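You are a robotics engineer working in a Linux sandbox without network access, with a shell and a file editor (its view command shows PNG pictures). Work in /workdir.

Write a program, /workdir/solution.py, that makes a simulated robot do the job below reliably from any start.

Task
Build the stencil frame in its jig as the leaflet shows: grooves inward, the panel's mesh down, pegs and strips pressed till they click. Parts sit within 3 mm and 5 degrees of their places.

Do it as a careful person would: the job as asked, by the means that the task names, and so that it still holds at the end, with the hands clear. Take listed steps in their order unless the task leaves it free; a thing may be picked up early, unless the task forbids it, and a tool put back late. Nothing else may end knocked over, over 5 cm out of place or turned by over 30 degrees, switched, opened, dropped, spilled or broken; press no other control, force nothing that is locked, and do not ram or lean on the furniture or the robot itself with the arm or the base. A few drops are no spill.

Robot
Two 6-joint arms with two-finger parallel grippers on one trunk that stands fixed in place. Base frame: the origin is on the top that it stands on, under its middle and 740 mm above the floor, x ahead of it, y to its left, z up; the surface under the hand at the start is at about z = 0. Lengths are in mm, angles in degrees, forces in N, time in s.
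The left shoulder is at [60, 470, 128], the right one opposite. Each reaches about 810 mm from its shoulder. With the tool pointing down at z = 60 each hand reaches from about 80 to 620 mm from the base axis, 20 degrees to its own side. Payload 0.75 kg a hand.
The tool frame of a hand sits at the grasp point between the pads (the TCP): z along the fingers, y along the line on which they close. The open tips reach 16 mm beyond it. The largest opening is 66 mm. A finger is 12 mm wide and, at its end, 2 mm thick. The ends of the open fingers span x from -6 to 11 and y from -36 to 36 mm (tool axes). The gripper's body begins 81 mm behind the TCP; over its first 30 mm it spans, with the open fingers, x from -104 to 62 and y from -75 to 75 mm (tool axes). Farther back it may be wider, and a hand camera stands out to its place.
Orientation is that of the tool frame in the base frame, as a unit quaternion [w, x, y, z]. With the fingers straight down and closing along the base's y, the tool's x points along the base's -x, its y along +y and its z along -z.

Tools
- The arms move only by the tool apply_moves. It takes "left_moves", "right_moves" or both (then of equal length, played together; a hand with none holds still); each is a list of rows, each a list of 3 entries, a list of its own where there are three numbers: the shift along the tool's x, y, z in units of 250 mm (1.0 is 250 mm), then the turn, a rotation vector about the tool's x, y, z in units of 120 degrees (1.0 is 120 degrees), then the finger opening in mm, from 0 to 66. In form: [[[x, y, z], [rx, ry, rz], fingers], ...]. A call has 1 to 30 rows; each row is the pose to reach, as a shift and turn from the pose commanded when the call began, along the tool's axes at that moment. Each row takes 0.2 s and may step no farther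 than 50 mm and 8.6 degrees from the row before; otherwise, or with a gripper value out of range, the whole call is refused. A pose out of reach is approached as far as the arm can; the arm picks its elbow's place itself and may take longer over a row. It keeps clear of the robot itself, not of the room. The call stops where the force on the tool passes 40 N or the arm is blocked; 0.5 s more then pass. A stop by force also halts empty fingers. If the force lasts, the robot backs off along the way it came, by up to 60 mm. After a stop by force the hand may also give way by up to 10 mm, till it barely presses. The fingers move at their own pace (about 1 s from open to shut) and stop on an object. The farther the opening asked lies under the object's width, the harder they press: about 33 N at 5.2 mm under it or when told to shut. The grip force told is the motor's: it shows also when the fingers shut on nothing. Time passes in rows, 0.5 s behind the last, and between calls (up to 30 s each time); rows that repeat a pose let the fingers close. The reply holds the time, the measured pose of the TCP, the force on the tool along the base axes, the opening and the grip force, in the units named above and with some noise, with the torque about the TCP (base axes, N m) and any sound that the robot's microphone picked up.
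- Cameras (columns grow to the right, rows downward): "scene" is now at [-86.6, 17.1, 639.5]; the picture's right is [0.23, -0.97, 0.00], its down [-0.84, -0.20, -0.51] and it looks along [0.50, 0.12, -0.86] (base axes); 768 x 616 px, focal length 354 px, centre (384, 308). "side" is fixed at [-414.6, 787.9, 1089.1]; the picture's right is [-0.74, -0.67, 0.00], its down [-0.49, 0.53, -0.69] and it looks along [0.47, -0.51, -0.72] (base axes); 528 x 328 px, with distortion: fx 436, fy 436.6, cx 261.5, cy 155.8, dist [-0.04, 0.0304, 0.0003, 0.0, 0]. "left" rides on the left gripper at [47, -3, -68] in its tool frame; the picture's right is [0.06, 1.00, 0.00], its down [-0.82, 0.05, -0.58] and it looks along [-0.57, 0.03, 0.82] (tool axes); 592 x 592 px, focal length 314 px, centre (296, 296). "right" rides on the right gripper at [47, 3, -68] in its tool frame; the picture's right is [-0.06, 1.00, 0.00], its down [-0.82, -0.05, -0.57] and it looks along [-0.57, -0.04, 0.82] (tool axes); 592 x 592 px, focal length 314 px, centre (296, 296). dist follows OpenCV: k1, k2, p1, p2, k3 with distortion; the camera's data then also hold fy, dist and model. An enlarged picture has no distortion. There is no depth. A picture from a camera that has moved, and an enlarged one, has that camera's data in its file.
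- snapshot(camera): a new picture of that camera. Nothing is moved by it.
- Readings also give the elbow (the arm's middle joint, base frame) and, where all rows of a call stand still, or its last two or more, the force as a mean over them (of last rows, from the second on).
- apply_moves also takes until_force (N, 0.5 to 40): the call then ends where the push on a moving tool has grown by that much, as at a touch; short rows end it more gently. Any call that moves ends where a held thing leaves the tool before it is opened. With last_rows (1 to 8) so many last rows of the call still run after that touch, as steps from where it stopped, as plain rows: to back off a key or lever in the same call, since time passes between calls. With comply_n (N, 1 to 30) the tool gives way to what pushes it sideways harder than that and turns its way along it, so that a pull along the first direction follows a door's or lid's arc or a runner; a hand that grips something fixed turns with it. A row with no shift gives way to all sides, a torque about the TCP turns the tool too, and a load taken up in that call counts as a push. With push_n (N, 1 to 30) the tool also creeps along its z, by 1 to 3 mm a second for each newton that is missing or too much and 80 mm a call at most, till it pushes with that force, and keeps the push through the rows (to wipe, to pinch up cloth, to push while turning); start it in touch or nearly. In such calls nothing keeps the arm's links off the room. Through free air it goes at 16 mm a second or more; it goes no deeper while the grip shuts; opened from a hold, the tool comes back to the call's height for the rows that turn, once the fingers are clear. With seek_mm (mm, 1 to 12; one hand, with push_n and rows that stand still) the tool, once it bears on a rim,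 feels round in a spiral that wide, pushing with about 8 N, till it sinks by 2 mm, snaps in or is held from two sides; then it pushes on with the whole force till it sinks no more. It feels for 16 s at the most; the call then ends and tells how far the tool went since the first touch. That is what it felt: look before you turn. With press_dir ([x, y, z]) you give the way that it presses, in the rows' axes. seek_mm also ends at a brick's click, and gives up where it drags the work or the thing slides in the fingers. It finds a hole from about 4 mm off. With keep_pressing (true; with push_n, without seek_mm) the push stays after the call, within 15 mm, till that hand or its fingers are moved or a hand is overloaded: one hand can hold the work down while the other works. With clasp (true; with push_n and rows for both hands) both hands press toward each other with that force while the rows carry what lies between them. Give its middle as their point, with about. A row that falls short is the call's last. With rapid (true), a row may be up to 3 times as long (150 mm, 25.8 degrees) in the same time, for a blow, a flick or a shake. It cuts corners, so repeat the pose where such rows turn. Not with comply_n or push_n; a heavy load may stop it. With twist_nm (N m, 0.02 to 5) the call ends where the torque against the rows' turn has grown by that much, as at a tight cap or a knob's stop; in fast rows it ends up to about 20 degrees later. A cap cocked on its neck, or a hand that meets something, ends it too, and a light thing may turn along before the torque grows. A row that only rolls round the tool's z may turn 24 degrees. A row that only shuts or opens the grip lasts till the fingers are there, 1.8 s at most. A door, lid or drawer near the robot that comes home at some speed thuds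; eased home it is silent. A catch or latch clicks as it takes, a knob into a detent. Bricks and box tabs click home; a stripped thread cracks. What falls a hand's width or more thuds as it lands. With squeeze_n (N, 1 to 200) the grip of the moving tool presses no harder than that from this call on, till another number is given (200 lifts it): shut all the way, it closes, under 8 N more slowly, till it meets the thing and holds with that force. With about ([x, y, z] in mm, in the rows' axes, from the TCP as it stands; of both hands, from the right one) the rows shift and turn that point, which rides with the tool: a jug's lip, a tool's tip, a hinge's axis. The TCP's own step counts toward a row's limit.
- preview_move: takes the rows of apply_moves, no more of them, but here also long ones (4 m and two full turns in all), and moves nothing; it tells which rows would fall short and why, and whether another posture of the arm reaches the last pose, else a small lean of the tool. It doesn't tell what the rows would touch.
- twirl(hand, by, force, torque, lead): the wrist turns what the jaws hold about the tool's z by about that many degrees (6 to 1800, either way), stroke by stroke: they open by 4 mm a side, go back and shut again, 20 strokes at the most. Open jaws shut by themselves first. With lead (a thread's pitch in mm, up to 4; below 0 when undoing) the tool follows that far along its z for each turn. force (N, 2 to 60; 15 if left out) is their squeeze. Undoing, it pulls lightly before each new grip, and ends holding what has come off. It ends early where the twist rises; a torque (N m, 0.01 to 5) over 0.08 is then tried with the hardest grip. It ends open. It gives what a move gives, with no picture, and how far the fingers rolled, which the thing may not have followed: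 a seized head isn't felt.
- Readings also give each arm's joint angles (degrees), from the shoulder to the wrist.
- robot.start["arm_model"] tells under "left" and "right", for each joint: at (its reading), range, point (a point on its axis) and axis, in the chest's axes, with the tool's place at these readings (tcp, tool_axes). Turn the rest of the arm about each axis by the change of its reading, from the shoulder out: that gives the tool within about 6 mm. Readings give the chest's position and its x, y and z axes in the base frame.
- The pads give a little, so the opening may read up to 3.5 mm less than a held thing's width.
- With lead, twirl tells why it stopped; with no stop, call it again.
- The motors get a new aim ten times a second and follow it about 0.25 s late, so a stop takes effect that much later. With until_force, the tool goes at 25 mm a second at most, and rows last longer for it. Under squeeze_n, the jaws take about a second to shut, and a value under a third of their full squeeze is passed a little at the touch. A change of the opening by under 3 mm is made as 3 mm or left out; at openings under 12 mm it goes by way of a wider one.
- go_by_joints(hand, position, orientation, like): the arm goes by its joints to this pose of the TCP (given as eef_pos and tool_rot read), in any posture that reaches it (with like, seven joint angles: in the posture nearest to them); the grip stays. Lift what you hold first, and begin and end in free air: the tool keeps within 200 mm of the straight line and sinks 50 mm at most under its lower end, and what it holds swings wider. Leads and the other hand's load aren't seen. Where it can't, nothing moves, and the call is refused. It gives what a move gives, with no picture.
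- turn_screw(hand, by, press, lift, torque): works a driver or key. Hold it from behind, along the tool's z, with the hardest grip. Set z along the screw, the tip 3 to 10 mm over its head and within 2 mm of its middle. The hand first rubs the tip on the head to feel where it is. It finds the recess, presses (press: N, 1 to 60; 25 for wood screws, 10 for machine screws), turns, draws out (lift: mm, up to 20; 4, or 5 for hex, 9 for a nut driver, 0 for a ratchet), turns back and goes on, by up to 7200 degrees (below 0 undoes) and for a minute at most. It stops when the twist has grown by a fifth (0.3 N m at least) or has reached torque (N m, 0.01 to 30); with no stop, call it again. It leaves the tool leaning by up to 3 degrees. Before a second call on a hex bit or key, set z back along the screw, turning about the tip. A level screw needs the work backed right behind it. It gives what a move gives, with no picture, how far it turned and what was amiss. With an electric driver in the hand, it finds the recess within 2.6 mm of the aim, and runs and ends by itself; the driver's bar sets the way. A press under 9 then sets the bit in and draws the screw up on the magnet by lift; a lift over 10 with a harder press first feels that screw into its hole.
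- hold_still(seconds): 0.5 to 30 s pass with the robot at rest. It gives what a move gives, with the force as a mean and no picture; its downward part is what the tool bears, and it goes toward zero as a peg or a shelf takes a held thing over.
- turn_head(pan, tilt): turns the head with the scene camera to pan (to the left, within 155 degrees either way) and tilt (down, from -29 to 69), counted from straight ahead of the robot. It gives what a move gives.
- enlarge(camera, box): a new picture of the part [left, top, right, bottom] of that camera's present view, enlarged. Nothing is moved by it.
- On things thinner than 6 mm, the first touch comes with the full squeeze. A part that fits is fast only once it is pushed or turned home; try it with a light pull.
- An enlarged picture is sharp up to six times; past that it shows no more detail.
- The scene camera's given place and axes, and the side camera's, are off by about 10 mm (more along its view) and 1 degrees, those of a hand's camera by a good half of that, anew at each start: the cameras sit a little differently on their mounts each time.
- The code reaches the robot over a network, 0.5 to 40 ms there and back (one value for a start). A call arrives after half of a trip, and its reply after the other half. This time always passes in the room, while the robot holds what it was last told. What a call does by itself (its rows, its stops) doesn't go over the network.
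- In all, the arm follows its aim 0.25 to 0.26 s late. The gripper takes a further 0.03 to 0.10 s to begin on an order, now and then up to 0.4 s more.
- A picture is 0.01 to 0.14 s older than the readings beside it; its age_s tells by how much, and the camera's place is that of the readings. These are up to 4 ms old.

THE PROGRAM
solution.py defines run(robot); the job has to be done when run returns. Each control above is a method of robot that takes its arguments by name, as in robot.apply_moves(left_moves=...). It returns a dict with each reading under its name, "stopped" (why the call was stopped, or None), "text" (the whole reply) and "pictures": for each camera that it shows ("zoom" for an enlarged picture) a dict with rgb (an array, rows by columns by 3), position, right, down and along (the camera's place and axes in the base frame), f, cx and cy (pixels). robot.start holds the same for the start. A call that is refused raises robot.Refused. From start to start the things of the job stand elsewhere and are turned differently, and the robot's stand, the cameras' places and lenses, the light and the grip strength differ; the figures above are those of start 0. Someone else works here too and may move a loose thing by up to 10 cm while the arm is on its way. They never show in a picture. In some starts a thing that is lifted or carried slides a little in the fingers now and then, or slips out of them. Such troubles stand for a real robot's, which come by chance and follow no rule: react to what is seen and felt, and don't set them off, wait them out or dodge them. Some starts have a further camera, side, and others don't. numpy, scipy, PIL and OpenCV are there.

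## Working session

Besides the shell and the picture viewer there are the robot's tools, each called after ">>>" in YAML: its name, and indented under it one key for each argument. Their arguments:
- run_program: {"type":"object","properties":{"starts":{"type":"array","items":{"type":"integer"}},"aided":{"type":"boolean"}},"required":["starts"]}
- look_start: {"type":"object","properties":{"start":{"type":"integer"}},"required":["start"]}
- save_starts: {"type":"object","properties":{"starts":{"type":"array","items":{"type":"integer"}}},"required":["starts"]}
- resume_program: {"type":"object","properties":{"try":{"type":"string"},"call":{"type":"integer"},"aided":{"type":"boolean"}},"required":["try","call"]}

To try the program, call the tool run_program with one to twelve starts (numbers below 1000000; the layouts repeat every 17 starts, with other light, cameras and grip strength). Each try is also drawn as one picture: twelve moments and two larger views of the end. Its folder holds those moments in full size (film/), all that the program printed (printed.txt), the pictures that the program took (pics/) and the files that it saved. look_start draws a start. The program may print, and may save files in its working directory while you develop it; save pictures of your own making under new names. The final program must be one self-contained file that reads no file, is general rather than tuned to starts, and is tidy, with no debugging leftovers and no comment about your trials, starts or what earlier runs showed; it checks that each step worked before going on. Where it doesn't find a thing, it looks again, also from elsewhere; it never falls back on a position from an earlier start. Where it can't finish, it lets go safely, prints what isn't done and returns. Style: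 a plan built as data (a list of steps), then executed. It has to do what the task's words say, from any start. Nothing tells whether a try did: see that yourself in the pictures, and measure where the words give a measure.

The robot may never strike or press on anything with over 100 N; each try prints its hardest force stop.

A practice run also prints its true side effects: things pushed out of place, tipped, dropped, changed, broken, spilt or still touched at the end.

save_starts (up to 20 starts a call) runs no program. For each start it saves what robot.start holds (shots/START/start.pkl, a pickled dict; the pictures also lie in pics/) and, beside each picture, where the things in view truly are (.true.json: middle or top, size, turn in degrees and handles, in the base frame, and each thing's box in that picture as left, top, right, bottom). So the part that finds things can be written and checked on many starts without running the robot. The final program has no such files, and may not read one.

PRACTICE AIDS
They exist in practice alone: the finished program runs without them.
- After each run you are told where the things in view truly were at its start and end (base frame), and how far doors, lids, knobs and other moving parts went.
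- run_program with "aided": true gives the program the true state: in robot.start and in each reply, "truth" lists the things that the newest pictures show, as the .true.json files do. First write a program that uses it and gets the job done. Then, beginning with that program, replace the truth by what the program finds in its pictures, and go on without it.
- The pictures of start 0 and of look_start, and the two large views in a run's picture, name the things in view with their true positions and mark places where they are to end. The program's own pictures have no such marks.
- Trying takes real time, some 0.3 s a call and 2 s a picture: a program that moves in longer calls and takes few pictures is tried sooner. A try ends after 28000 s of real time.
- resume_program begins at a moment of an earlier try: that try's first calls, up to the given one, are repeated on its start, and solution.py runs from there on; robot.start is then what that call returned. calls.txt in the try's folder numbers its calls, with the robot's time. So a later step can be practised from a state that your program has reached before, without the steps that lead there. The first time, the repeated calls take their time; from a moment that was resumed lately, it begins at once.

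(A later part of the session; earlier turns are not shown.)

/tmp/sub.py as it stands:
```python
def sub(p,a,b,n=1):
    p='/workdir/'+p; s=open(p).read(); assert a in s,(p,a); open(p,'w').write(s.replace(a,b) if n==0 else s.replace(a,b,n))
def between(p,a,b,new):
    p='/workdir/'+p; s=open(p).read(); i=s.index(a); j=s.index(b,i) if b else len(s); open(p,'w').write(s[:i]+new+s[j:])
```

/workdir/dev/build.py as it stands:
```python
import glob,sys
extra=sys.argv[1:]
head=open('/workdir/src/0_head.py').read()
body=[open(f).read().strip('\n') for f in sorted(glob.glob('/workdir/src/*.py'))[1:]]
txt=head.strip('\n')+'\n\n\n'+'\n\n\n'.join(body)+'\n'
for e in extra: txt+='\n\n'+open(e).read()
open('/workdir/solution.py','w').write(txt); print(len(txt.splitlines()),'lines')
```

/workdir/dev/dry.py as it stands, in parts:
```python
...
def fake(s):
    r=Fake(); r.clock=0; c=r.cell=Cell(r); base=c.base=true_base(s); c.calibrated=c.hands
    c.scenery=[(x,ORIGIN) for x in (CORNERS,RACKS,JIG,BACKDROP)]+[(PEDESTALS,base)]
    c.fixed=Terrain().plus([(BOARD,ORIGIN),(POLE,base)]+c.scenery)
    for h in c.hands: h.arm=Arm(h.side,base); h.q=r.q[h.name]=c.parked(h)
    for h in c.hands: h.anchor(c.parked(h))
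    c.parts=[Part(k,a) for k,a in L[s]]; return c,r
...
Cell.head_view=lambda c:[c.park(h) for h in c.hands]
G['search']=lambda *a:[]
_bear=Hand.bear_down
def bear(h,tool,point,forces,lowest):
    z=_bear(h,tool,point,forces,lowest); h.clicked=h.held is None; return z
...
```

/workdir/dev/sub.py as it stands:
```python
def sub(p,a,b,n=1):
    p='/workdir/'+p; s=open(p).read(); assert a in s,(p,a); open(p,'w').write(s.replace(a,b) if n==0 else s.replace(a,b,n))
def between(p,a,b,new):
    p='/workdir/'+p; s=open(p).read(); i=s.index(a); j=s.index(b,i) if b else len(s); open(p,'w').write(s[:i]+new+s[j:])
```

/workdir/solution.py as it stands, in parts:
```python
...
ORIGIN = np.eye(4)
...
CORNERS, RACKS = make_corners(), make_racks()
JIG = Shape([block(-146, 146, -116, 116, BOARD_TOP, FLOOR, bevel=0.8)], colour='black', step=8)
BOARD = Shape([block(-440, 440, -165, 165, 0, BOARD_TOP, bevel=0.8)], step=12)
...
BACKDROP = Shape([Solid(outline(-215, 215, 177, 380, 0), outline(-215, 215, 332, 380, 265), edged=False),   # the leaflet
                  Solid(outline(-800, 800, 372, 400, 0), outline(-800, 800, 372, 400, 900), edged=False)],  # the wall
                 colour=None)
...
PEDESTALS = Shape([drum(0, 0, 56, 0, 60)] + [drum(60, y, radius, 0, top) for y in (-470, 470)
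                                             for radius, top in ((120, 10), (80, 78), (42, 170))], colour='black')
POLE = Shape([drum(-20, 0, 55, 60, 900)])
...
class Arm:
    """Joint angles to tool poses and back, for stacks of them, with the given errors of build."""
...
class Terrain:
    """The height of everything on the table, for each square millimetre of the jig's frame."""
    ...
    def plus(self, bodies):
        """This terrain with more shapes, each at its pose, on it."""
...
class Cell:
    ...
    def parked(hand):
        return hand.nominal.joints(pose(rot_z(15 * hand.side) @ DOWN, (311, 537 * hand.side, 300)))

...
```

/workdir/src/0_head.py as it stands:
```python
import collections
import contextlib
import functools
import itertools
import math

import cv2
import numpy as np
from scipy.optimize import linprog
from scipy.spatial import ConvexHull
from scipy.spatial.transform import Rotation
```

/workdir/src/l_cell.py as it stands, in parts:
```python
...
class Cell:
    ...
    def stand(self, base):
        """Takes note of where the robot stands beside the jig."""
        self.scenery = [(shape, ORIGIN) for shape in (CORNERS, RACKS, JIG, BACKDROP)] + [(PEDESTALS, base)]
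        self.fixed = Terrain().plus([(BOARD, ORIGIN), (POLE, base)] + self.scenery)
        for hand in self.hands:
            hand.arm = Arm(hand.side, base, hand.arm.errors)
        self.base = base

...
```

```bash
cd /workdir && cat src/o_skill.py src/p_job.py
```

```text
# ---------------------------------------------------------------- picking, passing, seating and pressing

ENTRY = {'long bar': 9, 'short bar': 10, 'peg': 18, 'panel': 15, 'strip': 9}     # height over its place at which a part goes in
SLACK = {'long bar': (0.7, 0.7, 1.5, 0.8, 0.8, 0.35), 'short bar': (0.5, 0.5, 1.5, 0.7, 0.7, 0.4),
         'peg': (0.6, 0.6, 1.8, 2.5, 2.5, 8), 'panel': (0.6, 0.6, 1.8, 0.9, 0.9, 0.35), 'strip': (0.5, 0.5, 1.6, 1.5, 1.5, 0.8)}
REACHING = (1.0, 1.0, 1.0, 2.5, 2.5, 2.5)
LAYING = (0.33, 0.33, 1.0, 0.6, 0.6, 0.16)
NUDGES = np.array([(0, 0, 0), (0, 0, 0), (0, 0, 0), (0.6, 0.6, 0), (-0.6, -0.6, 0), (0.6, -0.6, 0), (-0.6, 0.6, 0), (0, 0, 0)])
FORCES = (5, 9, 13, 17, 21, 25, 29, 33)


def reach_for(hand, goal):
    """Brings the open fingers round a part, along their length."""
    if hand.slide(goal @ back(18), 15):
        hand.settle(goal @ back(18), PINCH, np.multiply(REACHING, (1.3, 1.3, 3, 1, 1, 1)), 3)
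    left = hand.settle(goal, PINCH, REACHING, 4) if hand.sure and hand.slide(goal, 7, 1) else math.inf
    say('    reach', left, gap(goal @ pose(at=PINCH), hand.tool @ pose(at=PINCH)))
    if left > 3:
        raise Trouble('something is in the way of the fingers')


def close_on(hand, part, hold):
    hand.set_fingers(0, 2)
    say('    close', hold.width, hand.opening, hand.reply[hand.name + '_grasp_force'])
    if not max(hold.width - 5, 1) < hand.opening < hold.width + 3:
        hand.set_fingers(hold.opening)
        raise Trouble(f'the fingers missed a {part.kind}')
    hand.held, hand.width = part, hand.opening


def centred(hand, at, hold):
    """The grip on a part that was at a pose, once the pads have drawn it into line between them."""
    step = gap(ORIGIN, inverse(at @ hold.grip @ pose(at=PINCH)) @ hand.tool @ pose(at=PINCH)) * (1, 0, 1, 0, 1, 0)
    return hold.grip @ pose(at=PINCH) @ nudged(ORIGIN, step) @ pose(at=-PINCH)


def wring_out(hand, middle):
    """Draws a standing peg out of its seat, turning it to and fro: it may sit so tight that it would lift the board."""
    start, risen = hand.tool, 0

    def turned(angles, heights):
        return hand.arm.joints(np.array([pose(rot_z(a), middle + h * UP) @ pose(at=-middle) @ start for a, h in zip(angles, heights)]))

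    angles = np.arange(-60, 61, 5)
    angles = angles[joint_room(turned(angles, 0 * angles + 8)) > 1]
    ends = [0] + [angles.min(initial=0), angles.max(initial=0)] * 6
    for first, last in zip(ends, ends[1:]):
        steps = np.linspace(0, 1, abs(last - first) // 7 + 2)[1:]
        hand.follow(turned(first + steps * (last - first), risen + steps * 2))
        risen = min(risen + 2, hand.tool[2, 3] - start[2, 3] + 3)
        say('    wring', last, risen, hand.tool[2, 3] - start[2, 3], hand.reply[hand.name + '_ft_force'], hand.opening)
        if risen > 13:
            break
    hand.follow(turned(np.linspace(last, 0, 10), np.linspace(risen, risen + 3, 10)))


def pick_up(cell, part, onward):
    """Takes a loose part and lifts it. Gives the hand that holds it."""
    for _ in range(4):
        hold = plan_pick(cell, part, onward)
        hand = hold.hand
        cell.park(cell.other(hand))
        hand.asked = float(hold.opening)
        cell.travel(hand, hand.arm.joints(hold.at @ hold.grip @ back(STAND_BACK)), 3)
        before = [at for at, _ in attitudes(part)]
        watch_lying(cell, hand, part)
        now = [at for at, _ in attitudes(part)]
        if len(now) == len(before):
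            at = now[np.argmin([norm(b - hold.at) for b in before])]
            costs, openings = standing(hand, np.array([at @ hold.grip]), np.array([hold.width]), cell.room(part))
            if np.isfinite(costs[0]) and norm(gap(at, hold.at) / (6, 6, 6, 10, 10, 10)) < 1:
                break
    else:
        raise Trouble(f'a {part.kind} cannot be made out')
    hand.asked = float(openings[0])
    reach_for(hand, at @ hold.grip)
    grip, as_it_lay = centred(hand, at, hold), inverse(part.pose) @ hand.tool
    close_on(hand, part, hold)
    hand.grip = grip
    if part.kind == 'peg' and part.pose[2, 2] > 0.95:
        wring_out(hand, part.pose[:3, 3])
    hand.slide(shifted(hand.tool, 30 * UP), 10, 2)
    watch_held(cell, hand, grips=[as_it_lay] if part.kind == 'strip' else [])
    return hand


def hand_over(cell, giver, hold):
    """Passes a part to the other hand, unless a close look shows that the two grips don't go together."""
    part, taker = giver.held, hold.hand
    cell.park(taker)
    cell.travel(giver, giver.arm.joints(hold.at @ giver.grip))
    taker.asked = float(hold.opening)
    cell.travel(taker, taker.arm.joints(giver.tool @ inverse(giver.grip) @ hold.grip @ back(STAND_BACK)), 3)
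    at = watch_held(cell, giver, taker)[taker] @ part.pose
    if not np.isfinite(passing(giver.grip, giver.width, hold.grip[None], [hold.width], 1.0)[0]):
        return
    reach_for(taker, at @ hold.grip)
    grip = centred(taker, at, hold)
    close_on(taker, part, hold)
    taker.grip, giver.held = grip, None
    giver.set_fingers(giver.width + TAKING_ROOM + 2, 1)
    giver.slide(giver.tool @ back(STAND_BACK), 14, 2)
    watch_held(cell, taker, giver)


def set_down(cell, hand):
    """Lays the part in a hand on a bare spot of the table."""
    tool, opening = resting_place(cell, hand)
    say('  set down', hand.held.kind, (tool @ inverse(hand.grip))[:3, 3], (tool @ inverse(hand.grip))[2, :3])
    cell.park(cell.other(hand))
    cell.travel(hand, hand.arm.joints(shifted(tool, 35 * UP)))
    hand.slide(tool, 6, 1)
    let_go(hand, opening)


def let_go(hand, opening):
    hand.held.pose, hand.held = hand.tool @ inverse(hand.grip), None
    hand.set_fingers(opening, 1)
    hand.slide(hand.tool @ back(STAND_BACK), 12, 3)


def height_over(hand, place):
    """How far the part in a hand is above a place."""
    return (hand.tool @ inverse(hand.grip))[2, 3] - place[2, 3]


def foot_of(hand):
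    """The middle of the held part's underside, in the tool's axes."""
    return carry(inverse(hand.grip), hand.held.shape.low * Z)


def enter(hand, place):
    """Lines a part up just over its place and lowers it gently. Gives how deep it went in."""
    kind, foot = hand.held.kind, foot_of(hand)
    q = hand.arm.joints(shifted(place, (ENTRY[kind] - 0.5) * UP) @ hand.grip)
    down = np.array([0, -1 / hand.arm.slopes(q, foot)[2, 1], 0, 0, 0, 0])      # the shoulder alone lowers it most exactly
    hover = hand.arm.tool(q - 3.5 * down)
    hand.slide(hover, 6)
    left = hand.settle(hover, foot, SLACK[kind])
    say('    hover', left, gap(hover @ pose(at=foot), hand.tool @ pose(at=foot)))
    hand.ease(down * (height_over(hand, place) - ENTRY[kind] + 5), 4)
    say('    enter', height_over(hand, place) - ENTRY[kind], gap(place, hand.tool @ inverse(hand.grip)), carry(hand.tool, foot)[:2] - place[:2, 3])
    return ENTRY[kind] - height_over(hand, place)


def push_in(hand, place):
    """Pushes a peg or a strip in as far as the fingers may go. Tells whether it went."""
    kind, foot = hand.held.kind, foot_of(hand)
    if kind == 'peg':       # bring its tip over the lower bar's hole
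        over = shifted(place, 11.5 * UP) @ hand.grip
        hand.slide(over, 3)
        left = hand.settle(over, foot, SLACK[kind], 5)
        say('    lower', left, gap(over @ pose(at=foot), hand.tool @ pose(at=foot)))
    lowest = place[2, 3] + hand.held.shape.low[2] + LET_GO[kind] + 1
    tool = shifted(place, min(height_over(hand, place), 8) * UP) @ hand.grip
    return carry(hand.tool, foot)[2] < lowest or hand.bear_down(tool, foot, FORCES[:6], lowest) < lowest or hand.clicked


def seat(cell, hand, index, turned, opening):
    """Puts the part in a hand into a place and lets it go."""
    part, helper, kind = hand.held, cell.other(hand), hand.held.kind
    over = shifted(place_of(cell, kind, index) @ turned, (ENTRY[kind] + 7) * UP)
    cell.park(helper)
    cell.travel(hand, hand.arm.joints(shifted(over, 18 * UP) @ hand.grip))
    hand.slide(over @ hand.grip, 10, 3)
    helper.asked, hand.clicked = WIDE, False
    view = viewpoint(cell, helper, hand, hand.q, over[:3, 3] + (part.shape.low[2] - 1) * UP)
    watchers = [hand] + [helper] * (view is not None)
    if view is not None:
        cell.travel(helper, view, 3)

    def aim():
        """Looks, and gives the place as the hand has to be sent to it, by the upper and by the lower bar."""
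        frame = watch_held(cell, *watchers, zoom=2 if kind in SMALL else 1)[hand]
        return [frame @ place_of(cell, kind, index, makers) @ turned for makers in (None, ('long bar',) if kind == 'peg' else None)]

    def level_in(place):
        """Whether all of the part has gone in; one end may hang on the rim while the other turns in the fingers."""
        say('    level', off_place(part.shape, hand.tool @ inverse(hand.grip), place)[1] - LET_GO[kind])
        return off_place(part.shape, hand.tool @ inverse(hand.grip), place)[1] < LET_GO[kind] + 4.5

    for nudge in NUDGES:
        place, lower = aim()
        depth = enter(hand, shifted(place, nudge))
        blocked = not hand.sure
        if kind in SMALL:
            say('    holes', (lower - place)[:2, 3])
            if depth > (2.5 if kind == 'peg' else 0.5) and push_in(hand, shifted(lower, nudge)):
                if kind == 'peg' or hand.clicked or level_in(aim()[0]):
                    break
        elif depth > 2.5:
            hand.slide(shifted(place, (LET_GO[kind] + 0.7) * UP) @ hand.grip, 4, 3)
            place = aim()[0]
            if level_in(place):
                place = shifted(place, LET_GO[kind] * UP)
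                left = hand.settle(place @ hand.grip, foot_of(hand), np.multiply(LAYING, 2 if kind == 'panel' else 1), 14)
                say('    lay', left, gap(place, hand.tool @ inverse(hand.grip)))
                break
        hand.slide(shifted(hand.tool, (over[2, 3] - (hand.tool @ inverse(hand.grip))[2, 3]) * UP), 5, 3)
        if blocked:
            raise Trouble(f'something is in the way of a {kind}')
        hand.make_sure()
    else:
        raise Trouble(f'a {kind} will not go in')
    left_at = LET_GO[kind] if kind in SMALL and not hand.clicked else 0
    part.place, part.home = index, hand.clicked and kind in SMALL
    try:
        let_go(hand, opening)
    finally:
        part.pose = shifted(place_of(cell, kind, index) @ turned, left_at * UP)
    if kind not in SMALL:
        check_seated(cell, part, part.pose, watchers)


def check_seated(cell, part, place, watchers):
    """Counts a bar or the panel as loose again unless it lies flat and well enough for what follows."""
    watch_seated(cell, part, watchers)
    aside, height = off_place(part.shape, part.pose, place)
    say('    seated', aside, height, gap(place, part.pose))
    if height > (3.5 if part.kind == 'panel' else 2.5) or aside > (3.5 if part.kind == 'panel' else 1.2 + 0.3 * part.tries):
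        part.tries += 1
        cell.unseat(part)
    else:
        part.pose = nudged(place, gap(place, part.pose) * (1, 1, 0, 0, 0, 1))


def bring(cell, part):
    """Takes a part that is in a hand to a free place, from hand to hand if need be."""
    for _ in range(6):
        hand = next(h for h in cell.hands if h.held)
        room, turns = cell.room(), alike(part.kind)
        ways = seating(cell, part.kind, hand, turns @ hand.grip, np.full(len(turns), hand.width), room)
        cost, index, k = min(((costs.min(), index, costs.argmin()) for index, (costs, _) in ways.items()), default=(np.inf, 0, 0))
        start = Hold(hand, hand.grip, hand.width, None, None)
        total, holds = chain_of_holds(part.kind, [(0, cost, start)], finishing(cell, part.kind, room), cell.hands, room)
        say('  plan', hand.name, cost, total, index, holds and [(h.hand.name, float(h.width), round(angle_between(h.grip[:3, 2], -UP))) for h in holds])
        if holds is None:
            break
        if len(holds) == 1:
            return seat(cell, hand, index, turns[k], ways[index][1][k])
        hand_over(cell, hand, holds[1])
    raise Trouble(f'a {part.kind} cannot be brought to its place')


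def fit_part(cell, kind):
    """Fetches a part of a kind and seats it, or else clears away one that is in the way."""
    if not cell.loose(kind):
        cell.survey(cell.head_view())
    if not cell.loose(kind):
        cell.look_around(kind)
    part = next_part(cell, kind)
    origin = part.pose[:3, 3]
    try:
        hand = pick_up(cell, part, part.kind == kind)
    except Trouble:
        cell.mishaps.append(origin)
        raise
    if part.kind == kind:
        bring(cell, part)
    else:
        set_down(cell, hand)


def pressing_pose(cell, point, noise):
    """The hand, and the pose of its tool, that can best press down on a point with shut fingers."""
    tools = np.array([pose(turn(rot_z(way) @ X * lean) @ rot_z(yaw) @ DOWN) for yaw in range(0, 360, 30)
                      for lean in range(0, 41, 10) for way in range(0, 360 if lean else 1, 30)])
    ends = carry(tools, [(x, y, 16) for x in (-1.45, 8.45) for y in (-2.1, 2.1)])
    lowest = ends[..., 2] < ends[..., 2].min(1, keepdims=True) + 0.4
    tools = shifted(tools, point - (ends * lowest[..., None]).sum(1) / lowest.sum(1, keepdims=True))
    room, ways = cell.room(), []
    for hand in cell.hands:
        costs = standing(hand, shifted(tools, 9 * UP), np.zeros(len(tools)), room)[0] + 8 * (1 + tools[:, 2, 2])
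        costs += np.nan_to_num(np.abs(hand.arm.joints(tools) - hand.q).max(1)) / 100 + cell.rng.uniform(0, noise)
        ways.append((costs.min(), hand, tools[costs.argmin()]))
    cost, hand, tool = min(ways, key=lambda way: way[0])
    if not np.isfinite(cost):
        raise Trouble('neither hand can press there')
    return hand, tool


def press_part(cell, kind):
    """Presses a peg or a strip down till it clicks."""
    part = next(p for p in cell.seated(kind) if not p.home)
    along = (0, 14, -14)[part.tries % 3] * (kind == 'strip')
    top = carry(part.pose, (along, 0, part.shape.high[2]))
    home = PLACES[kind][part.place][2, 3] + part.shape.high[2]
    hand, tool = pressing_pose(cell, top, 3 * part.tries)
    tip = carry(inverse(tool), top)
    cell.park(cell.other(hand))
    hand.asked, hand.clicked = 0.0, False
    cell.travel(hand, hand.arm.joints(shifted(tool, 25 * UP)))
    hand.slide(shifted(tool, 4 * UP), 10)
    hand.settle(shifted(tool, 4 * UP), tip, (1, 1, 2, 4, 4, 8), 4)
    proud = hand.bear_down(tool, tip, FORCES, home - 4) - home
    say('    pressed', hand.clicked, proud)
    part.pose = shifted(part.pose, (home - top[2] + (0 if hand.clicked else max(proud, 0))) * UP)
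    part.tries += 1
    part.home = hand.clicked or part.tries > 2 and proud < (2 if kind == 'strip' else 1.3)
    hand.slide(shifted(hand.tool, 25 * UP), 12)
    if not part.home:
        if part.tries > 2:
            part.place, part.tries = None, 0
        raise Trouble(f'a {kind} has not clicked')
# ---------------------------------------------------------------- the job

Step = collections.namedtuple('Step', 'name action done')
PATIENCE = 9        # how often a step is begun before the job is given up


def free_hands(cell):
    """After a trouble: empties both hands and takes them out of the way."""
    for hand in cell.hands:
        part, hand.held = hand.held, None
        if part:
            hand.set_fingers(0, 4)
            if hand.opening > 2:
                hand.held, hand.width = part, hand.opening
            else:
                cell.parts.remove(part)
                cell.mishaps.append(hand.tool[:3, 3] * (1, 1, 0))
    for hand in sorted(cell.hands, key=lambda h: h.held is not None):
        if hand.held:
            with contextlib.suppress(Trouble):
                watch_held(cell, hand)
            set_down(cell, hand)
        elif cell.room().for_travel(hand, hand.q[None], cell.beside(hand))[0] < 15:
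            path = hand.line(hand.tool @ back(STAND_BACK), 12)
            hand.follow([hand.q] + list(itertools.takewhile(lambda q: joint_room(q) > -3, path)))
        cell.park(hand)


def inspect(cell):
    """With both hands clear, looks whether everything is still in its place."""
    view = cell.head_view()
    for part in cell.parts:
        if not cell.still_there(part, view):
            print(f'A {part.kind} cannot be made out in its place.')
    cell.inspected = True


def build_plan(cell):
    """The steps in the leaflet's order, each with the test of whether it is done."""
    plan = [Step('find the jig and the parts', cell.find_jig, lambda: cell.base is not None)]
    plan += [Step(f'calibrate the {hand.name} arm', functools.partial(cell.calibrate, hand), lambda h=hand: h in cell.calibrated)
             for hand in cell.hands]
    for kind, count in KIT.items():
        for number in range(1, count + 1):
            plan.append(Step(f'seat {kind} {number}', functools.partial(fit_part, cell, kind),
                             lambda k=kind, n=number: len(cell.seated(k)) >= n))
            if kind in SMALL:
                plan.append(Step(f'press {kind} {number} till it clicks', functools.partial(press_part, cell, kind),
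                                 lambda k=kind, n=number: sum(p.home for p in cell.seated(k)) >= n))
    return plan + [Step('clear the hands and look the frame over', functools.partial(inspect, cell), lambda: cell.inspected)]


def execute(cell, plan):
    """Always does the first step that isn't done; after a trouble it first frees the hands and looks again."""
    begun, troubled = collections.Counter(), False
    while (step := next((s for s in plan if not s.done()), None)) and begun[step] < PATIENCE:
        try:
            if troubled:
                free_hands(cell)
                cell.survey(cell.head_view())
                troubled = False
            else:
                say('STEP', step.name, cell.robot.n, cell.robot.clock)
                begun[step] += 1
                step.action()
        except Exception as trouble:
            print(f'{step.name}: {trouble}')
            say('TROUBLE', step.name, trouble, cell.robot.n, blame(trouble))
            begun[step] += troubled
            troubled = cell.base is not None


def run(robot):
    cell = Cell(robot)
    plan = build_plan(cell)
    execute(cell, plan)
    undone = [step.name for step in plan if not step.done()]
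    for _ in range(3 if undone and cell.base is not None else 0):
        with contextlib.suppress(Trouble, robot.Refused):
            free_hands(cell)
            break
    print('Not done: ' + '; '.join(undone) if undone else 'The frame is built.')
```

```bash
cd /workdir && cp solution.py /tmp/solution_018.py && python3 - <<'E'
import sys; sys.path.insert(0,'dev')
from sub import sub
sub('dev/dry.py',"""    c.scenery=[(x,ORIGIN) for x in (CORNERS,RACKS,JIG,BACKDROP)]+[(PEDESTALS,base)]
    c.fixed=Terrain().plus([(BOARD,ORIGIN),(POLE,base)]+c.scenery)
    for h in c.hands: h.arm=Arm(h.side,base); h.q=r.q[h.name]=c.parked(h)""","""    c.stand(base)
    for h in c.hands: h.q=r.q[h.name]=c.parked(h)""")
sub('dev/dry.py',"G['search']=lambda *a:[]","G['search']=lambda *a:[]\nCell.still_there=lambda *a:True\nCell.survey=lambda *a:None")
E
export OMP_NUM_THREADS=1; (timeout 500 python3 dev/dry.py -f 0 1 2 3 4 5 6 7 > /tmp/d1.txt 2>&1 &) ; timeout 500 python3 dev/dry.py -f 8 9 10 11 12 13 14 15 16 > /tmp/d2.txt 2>&1; sleep 5; cut -c1-260 /tmp/d1.txt /tmp/d2.txt | head -60
```

```text
[] 0 calls 406 rows 3575 pics 116 cpu 28
[] 1 calls 397 rows 3534 pics 116 cpu 25
[] 2 calls 395 rows 3453 pics 116 cpu 26
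[] 3 calls 373 rows 3080 pics 110 cpu 24
[] 4 calls 378 rows 3099 pics 110 cpu 26
[] 5 calls 357 rows 2857 pics 102 cpu 22
[] 6 calls 363 rows 2974 pics 104 cpu 19
[] 7 calls 387 rows 3302 pics 116 cpu 17
[] 8 calls 396 rows 3380 pics 116 cpu 27
[] 9 calls 383 rows 3284 pics 112 cpu 27
[] 10 calls 387 rows 3435 pics 112 cpu 27
[] 11 calls 380 rows 3207 pics 112 cpu 27
[] 12 calls 399 rows 3477 pics 116 cpu 28
[] 13 calls 403 rows 3376 pics 114 cpu 26
[] 14 calls 388 rows 3172 pics 116 cpu 25
[] 15 calls 383 rows 3244 pics 108 cpu 29
[] 16 calls 395 rows 3462 pics 112 cpu 35
```

```bash
cd /workdir && export OMP_NUM_THREADS=1; (timeout 500 python3 dev/dry.py -f -d 0 3 5 > /tmp/d1.txt 2>&1 &) ; timeout 500 python3 dev/dry.py -f -d 6 9 14 > /tmp/d2.txt 2>&1; sleep 15; grep -v " test " /tmp/d1.txt /tmp/d2.txt | grep -v ": test"| cut -c1-260 | head -40; python3 dev/build.py exp/log.py; rm -rf /tmp/src_019; cp -r src /tmp/src_019
```

```text
/tmp/d1.txt:[] 0 calls 566 rows 4912 pics 149 cpu 44
/tmp/d1.txt:[] 3 calls 547 rows 4623 pics 147 cpu 40
/tmp/d2.txt:[] 6 calls 561 rows 4972 pics 145 cpu 34
/tmp/d2.txt:[] 9 calls 526 rows 4422 pics 141 cpu 30
/tmp/d2.txt:[] 14 calls 570 rows 4910 pics 153 cpu 38
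2494 lines
```

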